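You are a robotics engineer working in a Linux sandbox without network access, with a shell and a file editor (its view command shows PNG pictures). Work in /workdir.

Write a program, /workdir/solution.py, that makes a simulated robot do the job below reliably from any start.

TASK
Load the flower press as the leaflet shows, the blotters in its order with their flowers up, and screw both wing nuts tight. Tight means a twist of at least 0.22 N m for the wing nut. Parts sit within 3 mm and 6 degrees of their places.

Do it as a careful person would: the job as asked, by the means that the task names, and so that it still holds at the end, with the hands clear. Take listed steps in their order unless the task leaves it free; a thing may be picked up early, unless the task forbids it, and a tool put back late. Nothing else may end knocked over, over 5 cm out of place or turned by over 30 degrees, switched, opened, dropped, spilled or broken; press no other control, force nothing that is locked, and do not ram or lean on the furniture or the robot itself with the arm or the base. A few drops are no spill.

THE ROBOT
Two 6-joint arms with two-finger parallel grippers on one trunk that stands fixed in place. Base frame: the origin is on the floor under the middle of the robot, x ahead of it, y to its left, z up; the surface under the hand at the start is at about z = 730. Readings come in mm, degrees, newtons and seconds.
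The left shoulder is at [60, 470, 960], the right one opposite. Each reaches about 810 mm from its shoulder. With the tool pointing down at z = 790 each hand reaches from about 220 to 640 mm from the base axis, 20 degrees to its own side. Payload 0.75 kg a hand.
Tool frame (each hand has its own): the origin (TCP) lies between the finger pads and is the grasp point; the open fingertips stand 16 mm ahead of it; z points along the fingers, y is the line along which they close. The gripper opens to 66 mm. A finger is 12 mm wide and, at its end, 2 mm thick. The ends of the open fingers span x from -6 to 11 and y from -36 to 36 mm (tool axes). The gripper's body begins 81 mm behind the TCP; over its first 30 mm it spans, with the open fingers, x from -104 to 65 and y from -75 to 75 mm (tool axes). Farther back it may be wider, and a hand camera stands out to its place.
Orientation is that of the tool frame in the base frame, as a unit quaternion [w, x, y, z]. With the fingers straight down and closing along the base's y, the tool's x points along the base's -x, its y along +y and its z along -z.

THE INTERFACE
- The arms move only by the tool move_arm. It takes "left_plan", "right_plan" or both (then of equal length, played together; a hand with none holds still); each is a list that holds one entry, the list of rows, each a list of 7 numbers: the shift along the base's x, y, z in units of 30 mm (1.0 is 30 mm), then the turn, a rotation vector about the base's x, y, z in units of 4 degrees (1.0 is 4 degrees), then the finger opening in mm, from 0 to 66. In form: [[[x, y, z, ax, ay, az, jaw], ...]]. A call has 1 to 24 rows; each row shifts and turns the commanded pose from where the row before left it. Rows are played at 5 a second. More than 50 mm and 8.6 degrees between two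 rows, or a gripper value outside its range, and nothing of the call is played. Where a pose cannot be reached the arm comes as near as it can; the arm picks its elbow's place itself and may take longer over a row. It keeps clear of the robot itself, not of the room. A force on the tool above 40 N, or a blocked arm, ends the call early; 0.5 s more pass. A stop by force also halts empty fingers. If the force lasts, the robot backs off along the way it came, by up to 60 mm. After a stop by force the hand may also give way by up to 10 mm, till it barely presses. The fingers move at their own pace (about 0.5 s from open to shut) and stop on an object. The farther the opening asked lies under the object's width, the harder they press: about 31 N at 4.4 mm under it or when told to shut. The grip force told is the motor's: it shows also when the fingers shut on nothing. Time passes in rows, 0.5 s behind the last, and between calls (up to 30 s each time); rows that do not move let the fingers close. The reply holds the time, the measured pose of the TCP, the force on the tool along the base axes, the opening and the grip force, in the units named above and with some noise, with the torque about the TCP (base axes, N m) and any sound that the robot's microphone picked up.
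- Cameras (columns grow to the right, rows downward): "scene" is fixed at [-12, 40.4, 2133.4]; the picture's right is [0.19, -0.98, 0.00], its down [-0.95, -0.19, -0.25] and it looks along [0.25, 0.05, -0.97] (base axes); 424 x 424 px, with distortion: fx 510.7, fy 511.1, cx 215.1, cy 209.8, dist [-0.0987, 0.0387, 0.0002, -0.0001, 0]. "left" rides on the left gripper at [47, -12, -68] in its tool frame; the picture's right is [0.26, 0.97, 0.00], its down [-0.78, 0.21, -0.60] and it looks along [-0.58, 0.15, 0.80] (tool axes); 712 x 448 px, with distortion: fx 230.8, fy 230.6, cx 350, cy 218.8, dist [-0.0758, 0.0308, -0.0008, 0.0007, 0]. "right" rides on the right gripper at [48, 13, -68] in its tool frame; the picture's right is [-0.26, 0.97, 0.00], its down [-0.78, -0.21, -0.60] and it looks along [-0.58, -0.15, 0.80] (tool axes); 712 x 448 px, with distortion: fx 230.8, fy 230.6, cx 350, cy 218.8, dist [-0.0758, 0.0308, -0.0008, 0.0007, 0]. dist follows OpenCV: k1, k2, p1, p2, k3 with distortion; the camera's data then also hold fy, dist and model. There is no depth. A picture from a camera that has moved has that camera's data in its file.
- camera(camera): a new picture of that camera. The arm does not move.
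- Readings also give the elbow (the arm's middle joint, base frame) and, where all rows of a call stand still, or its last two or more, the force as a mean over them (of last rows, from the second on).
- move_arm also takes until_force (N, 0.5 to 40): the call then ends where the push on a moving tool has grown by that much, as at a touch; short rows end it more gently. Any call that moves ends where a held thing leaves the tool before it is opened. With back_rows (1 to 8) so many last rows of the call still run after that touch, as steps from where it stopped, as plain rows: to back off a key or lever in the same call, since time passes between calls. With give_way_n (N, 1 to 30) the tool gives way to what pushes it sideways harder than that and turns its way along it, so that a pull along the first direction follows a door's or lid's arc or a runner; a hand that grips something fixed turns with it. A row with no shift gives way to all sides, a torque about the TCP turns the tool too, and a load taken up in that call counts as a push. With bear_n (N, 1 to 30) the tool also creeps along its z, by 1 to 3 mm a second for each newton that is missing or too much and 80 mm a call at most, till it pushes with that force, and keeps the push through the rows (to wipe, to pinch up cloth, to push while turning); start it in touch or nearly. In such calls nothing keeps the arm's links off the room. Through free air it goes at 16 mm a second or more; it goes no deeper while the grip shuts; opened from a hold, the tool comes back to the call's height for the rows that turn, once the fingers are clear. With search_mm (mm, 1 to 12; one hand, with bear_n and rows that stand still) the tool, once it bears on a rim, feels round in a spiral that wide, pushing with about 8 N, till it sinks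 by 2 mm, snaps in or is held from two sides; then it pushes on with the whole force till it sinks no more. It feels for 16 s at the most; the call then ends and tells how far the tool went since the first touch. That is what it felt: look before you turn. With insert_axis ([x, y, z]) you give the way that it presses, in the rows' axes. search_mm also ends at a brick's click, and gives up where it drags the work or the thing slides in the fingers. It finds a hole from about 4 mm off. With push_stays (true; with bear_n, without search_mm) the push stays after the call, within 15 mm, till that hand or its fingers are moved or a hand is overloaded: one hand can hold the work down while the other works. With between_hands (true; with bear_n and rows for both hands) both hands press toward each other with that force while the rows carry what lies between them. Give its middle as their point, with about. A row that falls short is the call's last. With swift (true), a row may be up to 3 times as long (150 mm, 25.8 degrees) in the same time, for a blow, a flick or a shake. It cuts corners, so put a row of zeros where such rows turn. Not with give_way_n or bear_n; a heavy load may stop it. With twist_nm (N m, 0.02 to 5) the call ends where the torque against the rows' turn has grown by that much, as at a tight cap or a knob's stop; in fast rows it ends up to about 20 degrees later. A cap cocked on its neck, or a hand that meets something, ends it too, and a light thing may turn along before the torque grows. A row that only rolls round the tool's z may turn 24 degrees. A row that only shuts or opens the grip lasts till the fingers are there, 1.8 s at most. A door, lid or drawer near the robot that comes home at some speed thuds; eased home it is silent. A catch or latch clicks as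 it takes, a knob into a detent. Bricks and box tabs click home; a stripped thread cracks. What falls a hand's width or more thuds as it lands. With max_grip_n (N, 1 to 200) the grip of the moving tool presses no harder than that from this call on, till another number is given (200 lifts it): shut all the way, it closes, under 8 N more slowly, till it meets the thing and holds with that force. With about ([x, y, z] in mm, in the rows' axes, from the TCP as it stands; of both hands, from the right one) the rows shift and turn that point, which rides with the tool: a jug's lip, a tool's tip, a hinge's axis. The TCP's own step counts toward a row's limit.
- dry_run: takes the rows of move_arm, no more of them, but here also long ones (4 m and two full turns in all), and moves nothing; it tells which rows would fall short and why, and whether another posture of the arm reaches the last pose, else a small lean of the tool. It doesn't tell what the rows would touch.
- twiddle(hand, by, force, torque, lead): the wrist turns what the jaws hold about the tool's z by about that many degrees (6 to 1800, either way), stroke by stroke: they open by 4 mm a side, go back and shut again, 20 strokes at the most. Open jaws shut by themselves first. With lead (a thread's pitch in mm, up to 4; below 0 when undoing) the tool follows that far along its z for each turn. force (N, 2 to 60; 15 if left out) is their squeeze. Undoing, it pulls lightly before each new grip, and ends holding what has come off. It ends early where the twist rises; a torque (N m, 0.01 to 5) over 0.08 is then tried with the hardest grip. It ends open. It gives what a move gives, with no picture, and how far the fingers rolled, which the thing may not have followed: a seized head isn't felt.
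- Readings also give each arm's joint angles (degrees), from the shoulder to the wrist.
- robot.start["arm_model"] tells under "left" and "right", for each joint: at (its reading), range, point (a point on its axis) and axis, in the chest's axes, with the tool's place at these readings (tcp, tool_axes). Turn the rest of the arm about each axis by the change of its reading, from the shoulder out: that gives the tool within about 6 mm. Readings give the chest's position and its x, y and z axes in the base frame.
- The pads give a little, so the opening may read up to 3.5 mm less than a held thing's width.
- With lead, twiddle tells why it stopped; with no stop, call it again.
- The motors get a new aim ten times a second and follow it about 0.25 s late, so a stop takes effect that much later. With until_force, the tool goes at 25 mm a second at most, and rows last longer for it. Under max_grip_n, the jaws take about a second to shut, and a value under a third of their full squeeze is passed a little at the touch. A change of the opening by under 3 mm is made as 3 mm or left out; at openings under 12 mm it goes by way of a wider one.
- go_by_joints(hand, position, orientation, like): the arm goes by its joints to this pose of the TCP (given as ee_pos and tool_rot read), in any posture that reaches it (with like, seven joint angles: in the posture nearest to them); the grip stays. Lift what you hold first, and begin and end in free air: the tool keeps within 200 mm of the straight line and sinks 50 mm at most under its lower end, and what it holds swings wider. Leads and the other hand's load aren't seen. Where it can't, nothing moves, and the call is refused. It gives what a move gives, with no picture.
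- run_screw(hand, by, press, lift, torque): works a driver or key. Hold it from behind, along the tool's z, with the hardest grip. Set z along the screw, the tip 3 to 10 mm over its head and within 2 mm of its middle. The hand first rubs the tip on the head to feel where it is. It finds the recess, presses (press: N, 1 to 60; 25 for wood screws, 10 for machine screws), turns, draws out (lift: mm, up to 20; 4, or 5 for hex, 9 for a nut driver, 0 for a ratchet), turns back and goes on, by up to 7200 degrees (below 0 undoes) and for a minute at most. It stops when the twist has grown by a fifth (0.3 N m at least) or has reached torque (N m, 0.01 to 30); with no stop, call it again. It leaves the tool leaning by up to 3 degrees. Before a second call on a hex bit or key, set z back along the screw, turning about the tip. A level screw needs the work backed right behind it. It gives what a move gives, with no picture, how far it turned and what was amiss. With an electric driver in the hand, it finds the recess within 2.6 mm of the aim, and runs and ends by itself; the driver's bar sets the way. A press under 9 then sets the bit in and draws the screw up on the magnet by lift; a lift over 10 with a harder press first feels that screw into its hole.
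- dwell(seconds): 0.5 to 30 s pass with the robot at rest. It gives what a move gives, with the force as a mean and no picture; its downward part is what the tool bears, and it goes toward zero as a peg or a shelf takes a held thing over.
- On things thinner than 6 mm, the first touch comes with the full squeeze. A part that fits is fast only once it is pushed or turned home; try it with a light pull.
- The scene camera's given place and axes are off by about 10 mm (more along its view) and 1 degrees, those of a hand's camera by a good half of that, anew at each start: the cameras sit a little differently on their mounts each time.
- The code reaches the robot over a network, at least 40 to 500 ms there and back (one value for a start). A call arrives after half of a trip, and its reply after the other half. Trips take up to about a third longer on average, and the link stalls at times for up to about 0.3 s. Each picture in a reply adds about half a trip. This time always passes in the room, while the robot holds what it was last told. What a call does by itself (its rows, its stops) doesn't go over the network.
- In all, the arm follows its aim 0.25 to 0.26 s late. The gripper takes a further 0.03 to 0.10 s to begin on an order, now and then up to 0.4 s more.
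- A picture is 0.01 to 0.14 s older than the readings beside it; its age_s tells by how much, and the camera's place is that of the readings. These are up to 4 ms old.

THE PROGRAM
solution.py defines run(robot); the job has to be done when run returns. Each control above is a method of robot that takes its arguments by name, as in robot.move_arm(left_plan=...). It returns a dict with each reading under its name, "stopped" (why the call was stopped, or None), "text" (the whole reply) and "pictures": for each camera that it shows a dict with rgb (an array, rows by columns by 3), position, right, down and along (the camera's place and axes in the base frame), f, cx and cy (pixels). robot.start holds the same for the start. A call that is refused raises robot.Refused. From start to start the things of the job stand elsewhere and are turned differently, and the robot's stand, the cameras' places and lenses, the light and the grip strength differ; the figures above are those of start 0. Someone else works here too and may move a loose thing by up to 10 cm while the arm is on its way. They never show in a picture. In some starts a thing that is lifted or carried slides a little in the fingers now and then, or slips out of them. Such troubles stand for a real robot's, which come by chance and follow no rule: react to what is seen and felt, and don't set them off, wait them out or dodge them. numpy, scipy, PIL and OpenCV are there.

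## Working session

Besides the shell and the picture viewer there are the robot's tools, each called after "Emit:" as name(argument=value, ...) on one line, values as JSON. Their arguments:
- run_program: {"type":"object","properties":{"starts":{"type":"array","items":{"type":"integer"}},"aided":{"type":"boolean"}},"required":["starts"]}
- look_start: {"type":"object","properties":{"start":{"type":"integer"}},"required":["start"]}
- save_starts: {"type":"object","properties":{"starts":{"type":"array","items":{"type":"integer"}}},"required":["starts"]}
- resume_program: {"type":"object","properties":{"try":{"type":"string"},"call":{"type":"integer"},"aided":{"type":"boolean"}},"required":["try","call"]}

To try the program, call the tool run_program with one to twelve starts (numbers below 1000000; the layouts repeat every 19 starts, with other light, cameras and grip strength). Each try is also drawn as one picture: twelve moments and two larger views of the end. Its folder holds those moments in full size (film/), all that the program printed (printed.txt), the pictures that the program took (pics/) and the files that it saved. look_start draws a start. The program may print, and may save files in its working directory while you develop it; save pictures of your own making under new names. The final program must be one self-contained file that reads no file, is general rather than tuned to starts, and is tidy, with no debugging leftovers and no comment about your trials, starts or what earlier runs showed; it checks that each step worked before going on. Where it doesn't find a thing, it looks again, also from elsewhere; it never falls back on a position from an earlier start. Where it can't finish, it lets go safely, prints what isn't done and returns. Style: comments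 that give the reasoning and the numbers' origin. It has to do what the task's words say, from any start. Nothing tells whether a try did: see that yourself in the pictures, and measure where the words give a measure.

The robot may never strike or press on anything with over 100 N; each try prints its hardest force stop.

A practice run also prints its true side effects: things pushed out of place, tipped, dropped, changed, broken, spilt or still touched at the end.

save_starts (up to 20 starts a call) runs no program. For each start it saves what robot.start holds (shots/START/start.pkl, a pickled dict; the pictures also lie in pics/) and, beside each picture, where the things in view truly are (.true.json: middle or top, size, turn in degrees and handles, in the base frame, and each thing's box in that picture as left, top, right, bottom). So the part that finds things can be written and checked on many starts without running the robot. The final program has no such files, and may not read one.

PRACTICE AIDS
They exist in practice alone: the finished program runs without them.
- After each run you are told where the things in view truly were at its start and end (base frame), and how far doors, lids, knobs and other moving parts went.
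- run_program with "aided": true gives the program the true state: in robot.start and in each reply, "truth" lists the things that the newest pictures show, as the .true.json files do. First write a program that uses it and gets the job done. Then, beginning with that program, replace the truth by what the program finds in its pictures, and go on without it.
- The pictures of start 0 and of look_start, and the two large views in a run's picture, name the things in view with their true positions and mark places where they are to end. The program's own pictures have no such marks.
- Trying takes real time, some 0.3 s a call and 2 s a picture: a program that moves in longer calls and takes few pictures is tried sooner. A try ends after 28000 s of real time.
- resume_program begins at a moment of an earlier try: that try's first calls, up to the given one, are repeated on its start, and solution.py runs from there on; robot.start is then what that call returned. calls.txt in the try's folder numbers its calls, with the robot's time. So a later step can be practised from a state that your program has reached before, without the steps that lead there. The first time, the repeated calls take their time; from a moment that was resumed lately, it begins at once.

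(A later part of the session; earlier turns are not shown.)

View /workdir/tmp/a.png

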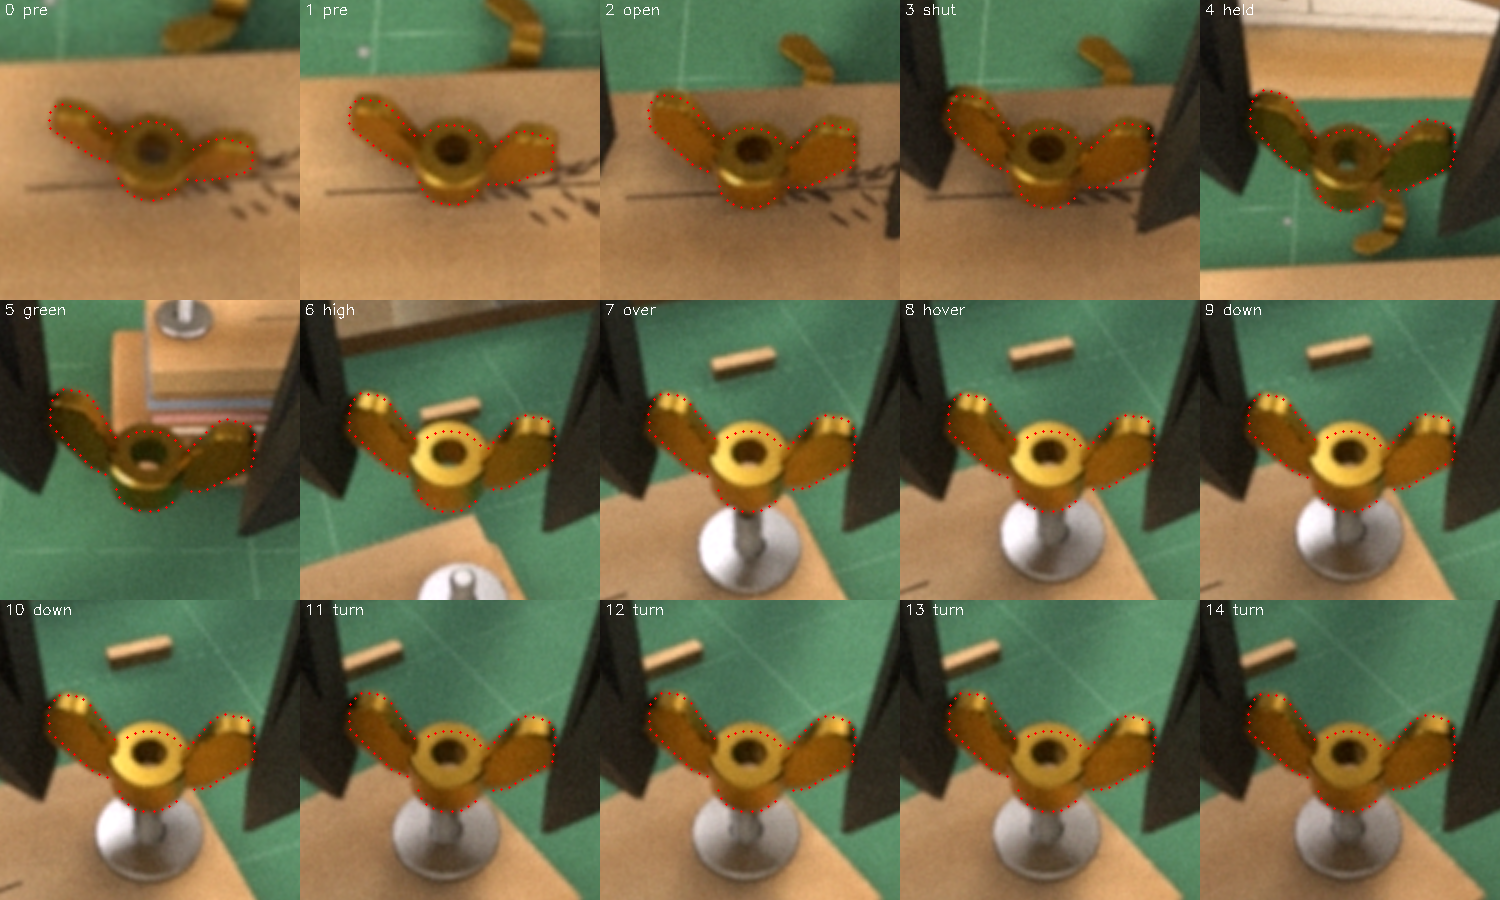

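```bash
cd /workdir; ls; wc -l src/*.py dev/*.py; cat build.sh
```

```text
__pycache__
build.sh
dev
pics
runs
shots
solution.py
src
start0
tmp
   98 src/10_geom.py
  281 src/20_vision.py
   89 src/25_mat.py
   59 src/30_chain.py
   97 src/35_calib.py
  260 src/40_arm.py
   33 src/45_room.py
  164 src/50_parts.py
  203 src/70_job.py
   48 dev/common.py
   37 dev/exp1.py
   60 dev/exp10.py
   37 dev/exp11.py
   32 dev/exp2.py
   26 dev/exp3.py
   19 dev/exp4.py
    3 dev/exp5.py
   16 dev/exp6.py
   20 dev/exp7.py
   17 dev/exp8.py
   46 dev/exp9.py
   55 dev/harness.py
   38 dev/kin.py
   69 dev/lib.py
   17 dev/plot.py
   74 dev/trk0.py
 1898 total
#!/bin/bash
# build.sh [dev files...] : solution.py = src + (harness + dev files)
cd /workdir
if [ $# -eq 0 ]; then cat src/*.py > solution.py; else cat src/*.py dev/harness.py "$@" > solution.py; fi
python3 -m py_compile solution.py && wc -l solution.py
```

```bash
cd /workdir; cat src/10_geom.py src/20_vision.py
```

```text
import cv2
import numpy as np

HANDS = ("left", "right")
EX, EY, EZ = np.eye(3)
DOWN = np.diag([-1.0, 1.0, -1.0])  # fingers straight down, closing along the base's y


# ---------------------------------------------------------------- geometry (mm and degrees)

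def rot(vec):
    """Rotation matrix of a rotation vector."""
    return cv2.Rodrigues(np.radians(np.asarray(vec, float)))[0]


def rotvec(R):
    """Rotation vector of a matrix; OpenCV rounds tiny turns to zero, so those go by the sine."""
    sine = np.array([R[2, 1] - R[1, 2], R[0, 2] - R[2, 0], R[1, 0] - R[0, 1]]) / 2
    if np.trace(R[:3, :3]) > 2.9999:
        return np.degrees(sine)
    return np.degrees(cv2.Rodrigues(np.ascontiguousarray(R[:3, :3]))[0].ravel())


def pose(R=np.eye(3), p=(0, 0, 0)):
    T = np.eye(4)
    T[:3, :3], T[:3, 3] = R, p
    return T


def inv(T):
    return pose(T[:3, :3].T, -T[:3, :3].T @ T[:3, 3])


def apply(T, points):
    return np.asarray(points, float) @ T[:3, :3].T + T[:3, 3]


def moved(T, step):
    """T shifted by step[:3] and turned about its own origin by step[3:], in the outer axes."""
    return pose(rot(step[3:]) @ T[:3, :3], T[:3, 3] + step[:3])


def shifted(T, shift):
    return pose(T[:3, :3], T[:3, 3] + shift)


def gap(T, origin):
    """The step that takes origin to T: moved(origin, gap(T, origin)) is T."""
    return np.r_[T[:3, 3] - origin[:3, 3], rotvec(T[:3, :3] @ origin[:3, :3].T)]


def unit(v):
    return v / (np.linalg.norm(v, axis=-1, keepdims=True) + 1e-12)


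def norm(v):
    return float(np.linalg.norm(v))


def wrap(angle, period=360.0):
    return (angle + period / 2) % period - period / 2


def heading(v):
    return float(np.degrees(np.arctan2(v[1], v[0])))


def angle_between(a, b):
    return float(np.degrees(np.arccos(np.clip(unit(a) @ unit(b), -1, 1))))


def nearest_rotation(M):
    u, _, vt = np.linalg.svd(np.asarray(M, float))
    return u @ vt


def from_quaternion(q):
    w, v = q[0], np.array(q[1:], float)
    return rot(unit(v) * 2 * np.degrees(np.arctan2(norm(v), w)))


def spread(shift, turn):
    """Covariance of a pose from the deviations of its shift and its turn."""
    return np.diag(np.r_[np.broadcast_to(shift, 3), np.broadcast_to(turn, 3)].astype(float) ** 2)


def lever(arm):
    """How a step of a pose shows as a step of a point that rides on it, arm away."""
    x, y, z = np.radians(arm)
    A = np.eye(6)
    A[:3, 3:] = [[0, z, -y], [-z, 0, x], [y, -x, 0]]
    return A


def both_axes(R):
    return np.kron(np.eye(2), R[:3, :3])


# ---------------------------------------------------------------- pictures and edge fitting

def balanced(rgb):
    """The picture without its colour cast: scaled so that the mat has red 0.65 and blue 0.73 of its green."""
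    c = rgb[::4, ::4].reshape(-1, 3)
    mat = c[(c[:, 1] > 1.25 * c[:, 0] + 3) & (c[:, 1] > 1.1 * c[:, 2])]
    if len(mat) < 500:
        return rgb
    return rgb * np.float32([0.65, 1, 0.73] / np.median(mat / mat[:, 1:2], 0))


def greenness(c):
    """About 0.25 on the mat in any light, 0.05 or less on everything that lies on it."""
    return (c[..., 1] - np.maximum(c[..., 0], c[..., 2])) / (c[..., 1] + 10)


def is_green(c):
    return greenness(c) > 0.15


def is_solid(c):
    return (greenness(c) < 0.10) & (c.max(-1) > 60)


def is_dark(c):
    return (c.max(-1) < 105) & (np.ptp(c, axis=-1) < 0.3 * c.max(-1) + 4)


def is_brass(c):
    """Brass has next to no blue; wood and card have 0.4 to 0.5 of their red."""
    return (c[..., 2] < 0.3 * c[..., 0]) & (c[..., 1] > 0.55 * c[..., 0]) & (c[..., 1] < 1.15 * c[..., 0])


# For each kind of edge: whether the colours just inside and just outside of it fit.
EDGE_TESTS = {
    "solid": lambda a, b: is_solid(a) & is_green(b),
    "mat": lambda a, b: is_green(a) & is_solid(b),
    "finger": lambda a, b: is_dark(a) & (b.max(-1) > a.max(-1) + 25),
    "hole": lambda a, b: a.sum(-1) < 0.75 * b.sum(-1),
    "any": lambda a, b: is_solid(a),
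    "metal": lambda a, b: ~is_green(a) & is_green(b),
    "brass": lambda a, b: ~is_green(a) & (is_green(b) | (is_brass(a) & ~is_brass(b))),
}


class View:
    """A picture, with the pose T of its camera and that pose's covariance."""

    def __init__(self, picture):
        self.rgb = balanced(np.asarray(picture["rgb"], np.float32))
        self.smooth = cv2.GaussianBlur(self.rgb, (0, 0), 0.7)
        axes = np.c_[picture["right"], picture["down"], picture["along"]]
        self.T = pose(nearest_rotation(axes), picture["position"])
        self.cov = spread(10, 4)
        self.focal = np.array([picture["f"], picture.get("fy", picture["f"])])
        self.centre = np.array([picture["cx"], picture["cy"]])
        self.dist = np.array(picture.get("dist", np.zeros(5)), float)
        self.size = np.array(self.rgb.shape[1::-1])
        self.screens = []  # what blocks the view: (its body or None, inward normals of its cone of sight)

    @property
    def eye(self):
        return self.T[:3, 3]

    def add_screen(self, corners, owner=None):
        """Note a convex thing, given by its corners, as hiding what lies behind it."""
        rays = unit((corners - self.eye) @ self.T[:3, :3])
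        normals = np.array([unit(np.cross(a, b)) for a in rays for b in rays if a @ b < 1 - 1e-9])
        self.screens.append((owner, normals[(normals @ rays.T).min(1) > -1e-9]))

    def shows(self, points, owner=None):
        """Which points lie in the picture and at least a degree clear of what blocks the view."""
        free = self.inside(self.project(points), 3)
        rays = unit((points - self.eye) @ self.T[:3, :3])
        for body, normals in self.screens:
            if body is None or body is not owner:
                free &= (rays @ normals.T).min(-1) < -0.017
        return free

    def project(self, points, T=None):
        """Pixels of points; those behind the camera land far outside the picture."""
        T = self.T if T is None else T
        local = (points - T[:3, 3]) @ T[:3, :3]
        xy = local[..., :2] / np.maximum(local[..., 2:], 1e-3)
        xy = np.where(local[..., 2:] > 1, np.clip(xy, -5, 5), 5)
        x, y = xy[..., 0], xy[..., 1]
        k1, k2, p1, p2, k3 = self.dist
        r2 = x * x + y * y
        radial = 1 + r2 * (k1 + r2 * (k2 + r2 * k3))
        u = x * radial + 2 * p1 * x * y + p2 * (r2 + 2 * x * x)
        v = y * radial + 2 * p2 * x * y + p1 * (r2 + 2 * y * y)
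        return np.stack([u, v], -1) * self.focal + self.centre

    def rays(self, pixels):
        K = np.array([[self.focal[0], 0, self.centre[0]], [0, self.focal[1], self.centre[1]], [0, 0, 1]])
        xy = cv2.undistortPointsIter(np.array(pixels, float).reshape(-1, 1, 2), K, self.dist, None, None,
                                     (cv2.TERM_CRITERIA_COUNT, 30, 0))[:, 0]
        return unit(np.c_[xy, np.ones(len(xy))] @ self.T[:3, :3].T)

    def inside(self, pixels, margin=2):
        return ((pixels >= margin) & (pixels <= self.size - 1 - margin)).all(-1)

    def sample(self, pixels, image=None):
        """Interpolated values at an array of pixels of any shape."""
        image = self.smooth if image is None else image
        flat = np.asarray(pixels, np.float32).reshape(-1, 2)
        rows = np.zeros((len(flat) // 1024 + 1, 1024, 2), np.float32)  # remap wants a map under 32k a side
        rows.reshape(-1, 2)[:len(flat)] = np.clip(flat, -10, 5000)
        values = cv2.remap(image, rows, None, cv2.INTER_LINEAR, borderMode=cv2.BORDER_REPLICATE)
        return values.reshape(-1, *image.shape[2:])[:len(flat)].reshape(pixels.shape[:-1] + image.shape[2:])

    def find_edges(self, kind, pixels, normals, reach):
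        """Search along each normal for an edge of this kind: (offset in pixels, found)."""
        t = np.arange(-reach - 3, reach + 3.1, 0.5)
        line = pixels[:, None] + normals[:, None] * t[None, :, None]
        if kind == "line":
            # The grid is faint, so average along it; a line is a ridge in the red, on green.
            along = (normals[:, ::-1] * [1, -1])[:, None]
            colours = np.mean([self.sample(line + along * k) for k in (-3, -1.5, 0, 1.5, 3)], 0)
            level = colours[..., 0] + colours[..., 1] + colours[..., 2]
            sides = level[:, 1:-11], level[:, 11:-1]
            strength = level[:, 6:-6] - (sides[0] + sides[1]) / 2
            fits = is_green(colours[:, :-12]) & is_green(colours[:, 12:])
            fits &= level[:, 6:-6] - np.maximum(*sides) > 0.012 * level[:, 6:-6] + 2
        else:
            colours = self.sample(line)
            strength = np.linalg.norm(colours[:, 7:-5] - colours[:, 5:-7], axis=2)
            fits = EDGE_TESTS[kind](colours[:, :-12], colours[:, 12:]) & (strength > 5)
        t = t[6:-6]
        peak = np.zeros_like(fits)
        peak[:, 1:-1] = (strength[:, 1:-1] >= strength[:, :-2]) & (strength[:, 1:-1] >= strength[:, 2:])
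        score = np.where(fits & peak, strength, 0) * np.exp(-0.5 * (t / reach) ** 2)
        best, rows = np.clip(score.argmax(1), 1, len(t) - 2), np.arange(len(pixels))
        before, at, after = (strength[rows, best + k] for k in (-1, 0, 1))
        fraction = np.clip((before - after) / np.minimum(2 * (before - 2 * at + after), -1e-6), -1, 1)
        offset = t[best] + fraction / 2
        return offset, (score[rows, best] > 0) & self.inside(pixels + normals * offset[:, None], 3)


def segment(kind, start, end, outward, step):
    """Samples of a straight edge: (kind, points, tangents, outward directions)."""
    start, end = np.array(start, float), np.array(end, float)
    count = max(2, int(norm(end - start) / step))
    points = start + (np.arange(count)[:, None] + 0.5) / count * (end - start)
    return kind, points, np.tile(unit(end - start), (count, 1)), np.tile(np.array(outward, float), (count, 1))


def box_corners(half, low, high):
    return np.array([[x, y, z] for x in (-half[0], half[0]) for y in (-half[1], half[1]) for z in (low, high)])


def ring(count):
    angles = (np.arange(count) + 0.5) * 2 * np.pi / count
    return np.c_[np.cos(angles), np.sin(angles), np.zeros(count)]


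def circle(kind, centre, radius, count):
    radial = ring(count)
    return kind, np.array(centre, float) + radius * radial, np.cross(EZ, radial), radial


def box_outline(kind, half, low, high, eye, step):
    """Silhouette of an upright box seen from above: the lower edge of a side that shows, else the upper."""
    edges = []
    for axis in (0, 1):
        for side in (-1, 1):
            outward, along = side * np.eye(3)[axis], np.eye(3)[1 - axis] * (half[1 - axis] - 2)
            middle = outward * half[axis] + EZ * (low if eye[axis] * side > half[axis] else high)
            edges.append(segment(kind, middle - along, middle + along, outward, step))
    return edges


def silhouette(kind, solids, eye, step):
    """The outline of convex solids, each given by its corners, without the parts that overlap."""
    sight = unit(np.vstack(solids).mean(0) - eye)
    across = unit(np.cross(sight, np.eye(3)[abs(sight).argmin()]))
    plane, distance = np.c_[across, np.cross(sight, across)], norm(solids[0][0] - eye)

    def flat(points):
        return (distance * (points - eye) @ plane / ((points - eye) @ sight)[:, None]).astype(np.float32)

    hulls = [solid[cv2.convexHull(flat(solid), returnPoints=False)[:, 0]] for solid in solids]
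    outlines, edges = [flat(hull) for hull in hulls], []
    for k, hull in enumerate(hulls):
        sides = np.roll(hull, -1, 0) - hull
        lengths = np.linalg.norm(np.roll(outlines[k], -1, 0) - outlines[k], axis=1)
        run = np.arange(step / 2, lengths.sum(), step)
        index = np.searchsorted(np.cumsum(lengths), run)
        points = hull[index] + sides[index] * (1 - (np.cumsum(lengths)[index] - run) / lengths[index])[:, None]
        outward = unit(np.cross(sides[index], points - eye))
        outward *= np.sign(((points - solids[k].mean(0)) * outward).sum(1))[:, None]
        bare = [all(cv2.pointPolygonTest(outline, tuple(map(float, spot)), True) < -1
                    for j, outline in enumerate(outlines) if j != k) for spot in flat(points)]
        edges.append((kind, points[bare], unit(sides[index])[bare], outward[bare]))
    return edges


def cylinder(radius, low, high, count=32):
    return np.vstack([radius * ring(count) + z * EZ for z in (low, high)])


class Body:
    """A rigid thing with a pose T, that pose's covariance, and edges(eye) in its own frame."""

    def __init__(self, T, cov):
        self.T, self.cov = T, cov
        self.seen = self.expected = 0  # edge samples that the last fit matched, and had in view

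    @property
    def place(self):
        return self.T[:3, 3]

    @property
    def share(self):
        return self.seen / max(self.expected, 1)

    def edges(self, eye):
        raise NotImplementedError


def match_edges(view, body, reach):
    """Pair the body's edge samples with edges in the picture: (points, pixels, normals), samples in view."""
    edges = body.edges(apply(inv(body.T), view.eye))
    eye, matches, in_view = inv(body.T) @ view.T, [], 0
    for kind in sorted({edge[0] for edge in edges}):
        points, tangents, outward = (np.vstack([e[k] for e in edges if e[0] == kind]) for k in (1, 2, 3))
        pixels = view.project(points, eye)
        normals = unit(view.project(points + 0.1 * tangents, eye) - pixels)[:, ::-1] * [1, -1]
        normals *= np.sign(((view.project(points + 0.1 * outward, eye) - pixels) * normals).sum(1))[:, None]
        keep = view.shows(apply(body.T, points), body)
        if keep.any():
            points, pixels, normals = points[keep], pixels[keep], normals[keep]
            offset, found = view.find_edges(kind, pixels, normals, reach)
            matches.append((points[found], (pixels + normals * offset[:, None])[found], normals[found]))
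            in_view += keep.sum()
    if not matches:
        return (np.zeros((0, 3)), np.zeros((0, 2)), np.zeros((0, 2))), 0
    return tuple(np.vstack([m[k] for m in matches]) for k in range(3)), in_view


def fit(views, bodies, reaches):
    """Adjust the poses of views and bodies to the edges in the pictures, searching ever closer.

    The poses and covariances at the call are the priors. Covariances are left as they are;
    the information matrix of the result is returned, views first.
    """
    items = list(views) + list(bodies)
    priors = [item.T.copy() for item in items]
    prior_weight = np.zeros((6 * len(items),) * 2)
    for k, item in enumerate(items):
        prior_weight[6 * k:6 * k + 6, 6 * k:6 * k + 6] = np.linalg.inv(item.cov)
    for reach in reaches:
        pairs = [(i, len(views) + j, *match_edges(view, body, reach))
                 for i, view in enumerate(views) for j, body in enumerate(bodies)]
        for _ in range(3):
            H = prior_weight.copy()
            slope = prior_weight @ np.concatenate([gap(item.T, prior) for item, prior in zip(items, priors)])
            for body in bodies:
                body.seen = body.expected = 0
            for i, j, (points, pixels, normals), in_view in pairs:
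                view, body = items[i], items[j]
                body.expected += in_view
                if not len(points):
                    continue
                world = apply(body.T, points)
                probes = world + 0.01 * np.r_[np.zeros((1, 3)), np.eye(3)][:, None]
                errors = ((view.project(probes) - pixels) * normals).sum(-1)
                error, gradient = errors[0], (errors[1:] - errors[0]).T / 0.01
                jacobian = np.hstack([-gradient, -np.radians(np.cross(world - view.eye, gradient)),
                                      gradient, np.radians(np.cross(world - body.T[:3, 3], gradient))])
                # Edges are found to 0.2 px, but neighbours err alike: count each as 0.6 px.
                weight = 1 / (1 + (error / max(0.7, reach / 4)) ** 2) ** 2 / max(0.6, reach / 6) ** 2
                index = np.r_[6 * i:6 * i + 6, 6 * j:6 * j + 6]
                H[np.ix_(index, index)] += jacobian.T @ (weight[:, None] * jacobian)
                slope[index] += jacobian.T @ (weight * error)
                body.seen += int((abs(error) < 1).sum())
            for item, step in zip(items, -np.linalg.solve(H, slope).reshape(-1, 6)):
                item.T = moved(item.T, step)
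    return H
```

```bash
cd /workdir; cat src/25_mat.py src/30_chain.py src/35_calib.py
```

```text
# ---------------------------------------------------------------- the mat
# Everything from here on is reckoned in the mat's frame: origin in the middle of its top, x across
# it away from the robot, y along it. Its printed grid tells a hand camera's pose to about 0.3 mm,
# where the arm's own readings are off by several millimetres and degrees.

TABLE_Z = 730.0
MAT_HALF = np.array([170.0, 410.0])
MAT_THICK = 9.0
FIXED = spread(1e-3, 1e-3)


class MatRim(Body):
    def edges(self, eye):
        return box_outline("mat", MAT_HALF, -MAT_THICK, 0, eye, 10)


class MatGrid(Body):
    """Lines every 50 mm; across the mat only every other one, and the last, prints clearly."""

    def edges(self, eye):
        return ([segment("line", [x, -400, 0], [x, 400, 0], EX, 8) for x in range(-150, 151, 50)]
                + [segment("line", [-150, y, 0], [150, y, 0], EY, 8) for y in (-400, *range(-350, 351, 100), 400)])


RIM, GRID = MatRim(np.eye(4), FIXED), MatGrid(np.eye(4), FIXED)


def level_grid(half, step, height):
    """Points of a level grid about the origin: rows along x, columns along y."""
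    x, y = (np.arange(-h, h + step / 2, step) for h in half)
    return np.stack(np.broadcast_arrays(x[:, None], y[None, :], float(height)), -1)


def find_mat(view):
    """The mat's pose in the base frame from the fixed camera: the greenest rectangle of its size."""
    step, best = 5, (0.0, None)
    for yaw in range(-30, 31, 2):
        frame = pose(rot(EZ * yaw), [450, 0, TABLE_Z + MAT_THICK])
        points = apply(frame, level_grid((500, 800), step, 0))
        pixels = view.project(points)
        colours = view.sample(pixels)
        # The dark arms may hide a part of it, so they count neither way.
        votes = (is_green(colours) - 0.3 * (is_solid(colours) & ~is_dark(colours))) * view.inside(pixels)
        score = cv2.blur(votes, tuple(int(2 * h / step) for h in MAT_HALF[::-1]), borderType=cv2.BORDER_CONSTANT)
        if score.max() > best[0]:
            best = score.max(), pose(frame[:3, :3], points[np.unravel_index(score.argmax(), score.shape)])
    return best[1]


def aim_at_rim(view, span):
    """Turn a view, by up to span degrees about each axis, to where green ends along the mat's rim."""
    edges = RIM.edges(view.eye)
    points, outward = (np.vstack([edge[k] for edge in edges])[::2] for k in (1, 3))
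    probes = np.stack([points - 9 * outward, points + 12 * outward])
    votes = is_green(view.smooth).astype(np.float32) - (is_solid(view.smooth) & ~is_dark(view.smooth))
    votes = cv2.GaussianBlur(votes, (0, 0), 2.5)

    def score(T):
        pixels = view.project(probes, T)
        within, beyond = view.sample(pixels, votes) * view.inside(pixels)
        return (np.maximum(within, 0) * np.maximum(-beyond, 0)).sum()

    angles = np.arange(-span, span + 0.1, 1.5)
    view.T = max((moved(view.T, np.array([0, 0, 0, a, b, c])) for a in angles for b in angles for c in angles),
                 key=score)


def lock_on_mat(view):
    """Fit a view to the mat. Returns the information that the picture adds, or None if it doesn't fit."""
    prior, prior_weight = view.T, np.linalg.inv(view.cov)
    variances = np.diag(view.cov)
    doubt = np.sqrt(variances[3:].max() + np.degrees(1 / view.eye[2]) ** 2 * variances[:2].max())  # degrees
    if doubt > 0.8:  # too unsure to tell one grid line from the next (they are 6 to 20 degrees apart)
        aim_at_rim(view, min(3 * doubt, 10.5))
        fit([view], [RIM], (14, 10, 6, 4))
    information = fit([view], [GRID, RIM], (7, 4, 2.5))[:6, :6]
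    surprise = gap(view.T, prior)
    needed = 15
    if doubt > 0.8:  # a false lock finds only a fifth of the grid that lies bare
        samples = np.vstack([edge[1] for edge in GRID.edges(view.eye)])
        needed = max(needed, 0.4 * is_green(view.sample(view.project(samples[view.shows(samples)]))).sum())
    view.dbg=(GRID.seen,needed,round(surprise @ prior_weight @ surprise),surprise,'%.2f'%doubt) #DEV
    if GRID.seen < needed or surprise @ prior_weight @ surprise > 150:
        view.T = prior
        return None
    view.cov = np.linalg.inv(information)
    return information - prior_weight


# ---------------------------------------------------------------- one arm's geometry

def turn_between(axis, u, v):
    """The turn about axis that takes u towards v."""
    return float(np.degrees(np.arctan2(axis @ np.cross(u, v), u @ v - (axis @ u) * (axis @ v))))


class Chain:
    """Kinematics from arm_model: base turn, shoulder, elbow and a wrist whose three axes meet."""

    def __init__(self, start, hand):
        model = start["arm_model"][hand]
        self.used = [k for k, axis in enumerate(model["axis"]) if norm(axis) > 0.5]
        chest = pose(nearest_rotation(np.transpose(start["chest axes"])), start["chest position"])
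        self.home = np.array(model["at"], float)[self.used]
        self.limits = np.array(model["range"], float)[self.used]
        self.points = apply(chest, np.array(model["point"])[self.used])
        self.axes = unit(np.array(model["axis"])[self.used] @ chest[:3, :3].T)
        self.tool = chest @ pose(nearest_rotation(np.transpose(model["tool_axes"])), model["tcp"])
        self.shoulder, elbow, wrist = self.points[[1, 2, 4]]
        self.upper, self.fore = elbow - self.shoulder, wrist - elbow
        self.wrist_in_tool = apply(inv(self.tool), wrist)

    def forward(self, q):
        """The tool's pose, and its step for a degree of each joint."""
        T, axes, points = np.eye(4), [], []
        for axis, point, angle in zip(self.axes, self.points, q - self.home):
            axes.append(T[:3, :3] @ axis)
            points.append(apply(T, point))
            R = rot(axis * angle)
            T = T @ pose(R, point - R @ point)
        T = T @ self.tool
        return T, np.vstack([np.radians(np.cross(axes, T[:3, 3] - np.array(points))).T, np.transpose(axes)])

    def stretch(self, T):
        """How far the wrist is from the shoulder."""
        return norm(apply(T, self.wrist_in_tool) - self.shoulder)

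    def inverse(self, T):
        """Joint angles for a pose, elbow up and wrist bent down; beyond reach the arm is straight."""
        a, wrist = self.axes, apply(T, self.wrist_in_tool) - self.shoulder
        upper, fore = norm(self.upper), norm(self.fore)
        bend = np.degrees(np.arccos(np.clip((wrist @ wrist - upper ** 2 - fore ** 2) / (2 * upper * fore), -1, 1)))
        bend_now = turn_between(a[2], self.upper, self.fore)
        d2 = np.sign(bend_now) * bend - bend_now
        d0 = turn_between(a[0], self.upper + self.fore, wrist)
        d1 = turn_between(a[1], self.upper + rot(a[2] * d2) @ self.fore, rot(-a[0] * d0) @ wrist)
        rest = (rot(a[0] * d0) @ rot(a[1] * d1) @ rot(a[2] * d2)).T @ T[:3, :3] @ self.tool[:3, :3].T
        pitch_now = turn_between(a[4], a[3], a[5])
        d4 = np.sign(pitch_now) * angle_between(a[3], rest @ a[5]) - pitch_now
        d3 = turn_between(a[3], rot(a[4] * d4) @ a[5], rest @ a[5])
        d5 = turn_between(a[5], a[4], (rot(a[3] * d3) @ rot(a[4] * d4)).T @ rest @ a[4])
        q = wrap(self.home + [d0, d1, d2, d3, d4, d5])
        if bend > 5:  # the model's figures are rounded, so its axes meet only to 0.1 mm
            reached, jacobian = self.forward(q)
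            q = q + np.linalg.solve(jacobian.T @ jacobian + 1e-3 * np.eye(6), jacobian.T @ gap(T, reached))
        return q


# ---------------------------------------------------------------- where a hand truly is

# The fingers as their camera sees them, in the tool's frame (measured in its pictures): the end is
# a 9.7 mm edge, and from there the finger widens and thickens towards the gripper's body.
TIP_Z = 15.0
TIP_X = (-1.7, 7.9)
TIP_THICK = 1.95


def finger_outline(side, opening, length):
    """A finger's silhouette as four corners: back along the inner face, the end's two, back along the outside."""
    inner = np.array([TIP_X[0], side * opening / 2, TIP_Z])
    outer = np.array([TIP_X[1], side * (opening / 2 + TIP_THICK), TIP_Z])
    return np.array([inner + length * np.array([-0.352, side * 0.099, -1]), inner, outer,
                     outer + length * np.array([0.205, side * 0.446, -1])])


class Fingers(Body):
    """The two fingers; their frame is the tool's."""

    def __init__(self, opening, cov):
        super().__init__(np.eye(4), cov)
        self.opening = opening

    def edges(self, eye):
        edges = []
        for side in (-1, 1):
            near, far = finger_outline(side, self.opening, 3), finger_outline(side, self.opening, 32)
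            end = far[1] + np.outer([0.25, 0.75], EX) * (TIP_X[1] - TIP_X[0])
            edges += [segment("finger", near[0], far[0], -side * EY, 1.5),
                      segment("finger", near[3], far[3], [0.5, side * 0.5, 0.3], 1.5),
                      segment("finger", end[0], end[1], -side * EY, 0.8)]
        return edges


MOUNT_DOUBT = spread(6, 0.6)  # how differently a hand camera sits on its mount
UNMODELLED = spread(0.35, 0.1)  # what a calibration leaves over: bending, and the readings' rounding


def measure_mount(pictures, opening, nominal):
    """The camera's pose in the tool's frame, and its covariance, from where the fingers show."""
    views = [View(picture) for picture in pictures]
    for view in views:
        view.T, view.cov = nominal, FIXED
    to_tool, to_camera = lever(-nominal[:3, 3]), lever(nominal[:3, 3])
    fingers = Fingers(opening, to_tool @ MOUNT_DOUBT @ to_tool.T)
    cov = len(views) * np.linalg.inv(fit(views, [fingers], (30, 20, 14, 10, 6, 4, 3))[-6:, -6:])
    cov = cov + spread(0.3, 0.3)  # the outline above is no more exact than that
    return inv(fingers.T) @ nominal, to_camera @ cov @ to_camera.T


class Calibration:
    """The true pose of a hand as  base @ forward(readings + offsets),  and of its camera as  tool @ mount.

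    The 18 unknowns are fitted to all pictures that locked on the mat; the mount also to the fingers.
    """

    def __init__(self, chain, base, mount, mount_cov):
        self.chain = chain
        self.offsets, self.base, self.mount = np.zeros(6), base, mount
        self.first = base, mount
        self.prior_weight = np.zeros((18, 18))
        self.prior_weight[:6, :6] = np.diag(1 / np.array([2, 2, 2, 4, 3, 3]) ** 2)  # "2 to 6 degrees" in all
        # The fixed camera is off by 10 mm and a degree, which makes some 25 mm on the table.
        self.prior_weight[6:12, 6:12] = np.linalg.inv(spread([30, 30, 6], [0.5, 0.5, 2]))
        self.prior_weight[12:, 12:] = np.linalg.inv(mount_cov)
        self.cov = np.linalg.inv(self.prior_weight)
        self.sightings = []

    def camera(self, q):
        """The camera's pose at these readings, and its step for a step of each unknown."""
        tool, jacobian = self.chain.forward(q + self.offsets)
        tool = self.base @ tool
        T = tool @ self.mount
        return T, np.hstack([lever(T[:3, 3] - tool[:3, 3]) @ both_axes(self.base) @ jacobian,
                             lever(T[:3, 3] - self.base[:3, 3]), both_axes(tool)])

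    def add(self, q, T, information):
        """Take in a camera pose that a picture gave, and fit again."""
        weight = information @ np.linalg.inv(np.eye(6) + UNMODELLED @ information)
        self.sightings.append((q, T, weight))
        for _ in range(4 if len(self.sightings) < 6 else 1):
            H = self.prior_weight.copy()
            slope = H @ np.r_[self.offsets, gap(self.base, self.first[0]), gap(self.mount, self.first[1])]
            for readings, seen, weight in self.sightings[:10] + self.sightings[10:][-70:]:
                predicted, jacobian = self.camera(readings)
                error = gap(predicted, seen)
                if len(self.sightings) >= 6:  # enough of them to outvote a bad one
                    weight = weight / (1 + error @ weight @ error / 20)
                H += jacobian.T @ weight @ jacobian
                slope += jacobian.T @ weight @ error
            step = -np.linalg.solve(H, slope)
            self.offsets = self.offsets + step[:6]
            self.base, self.mount = moved(self.base, step[6:12]), moved(self.mount, step[12:])
        self.cov = np.linalg.inv(H)
```

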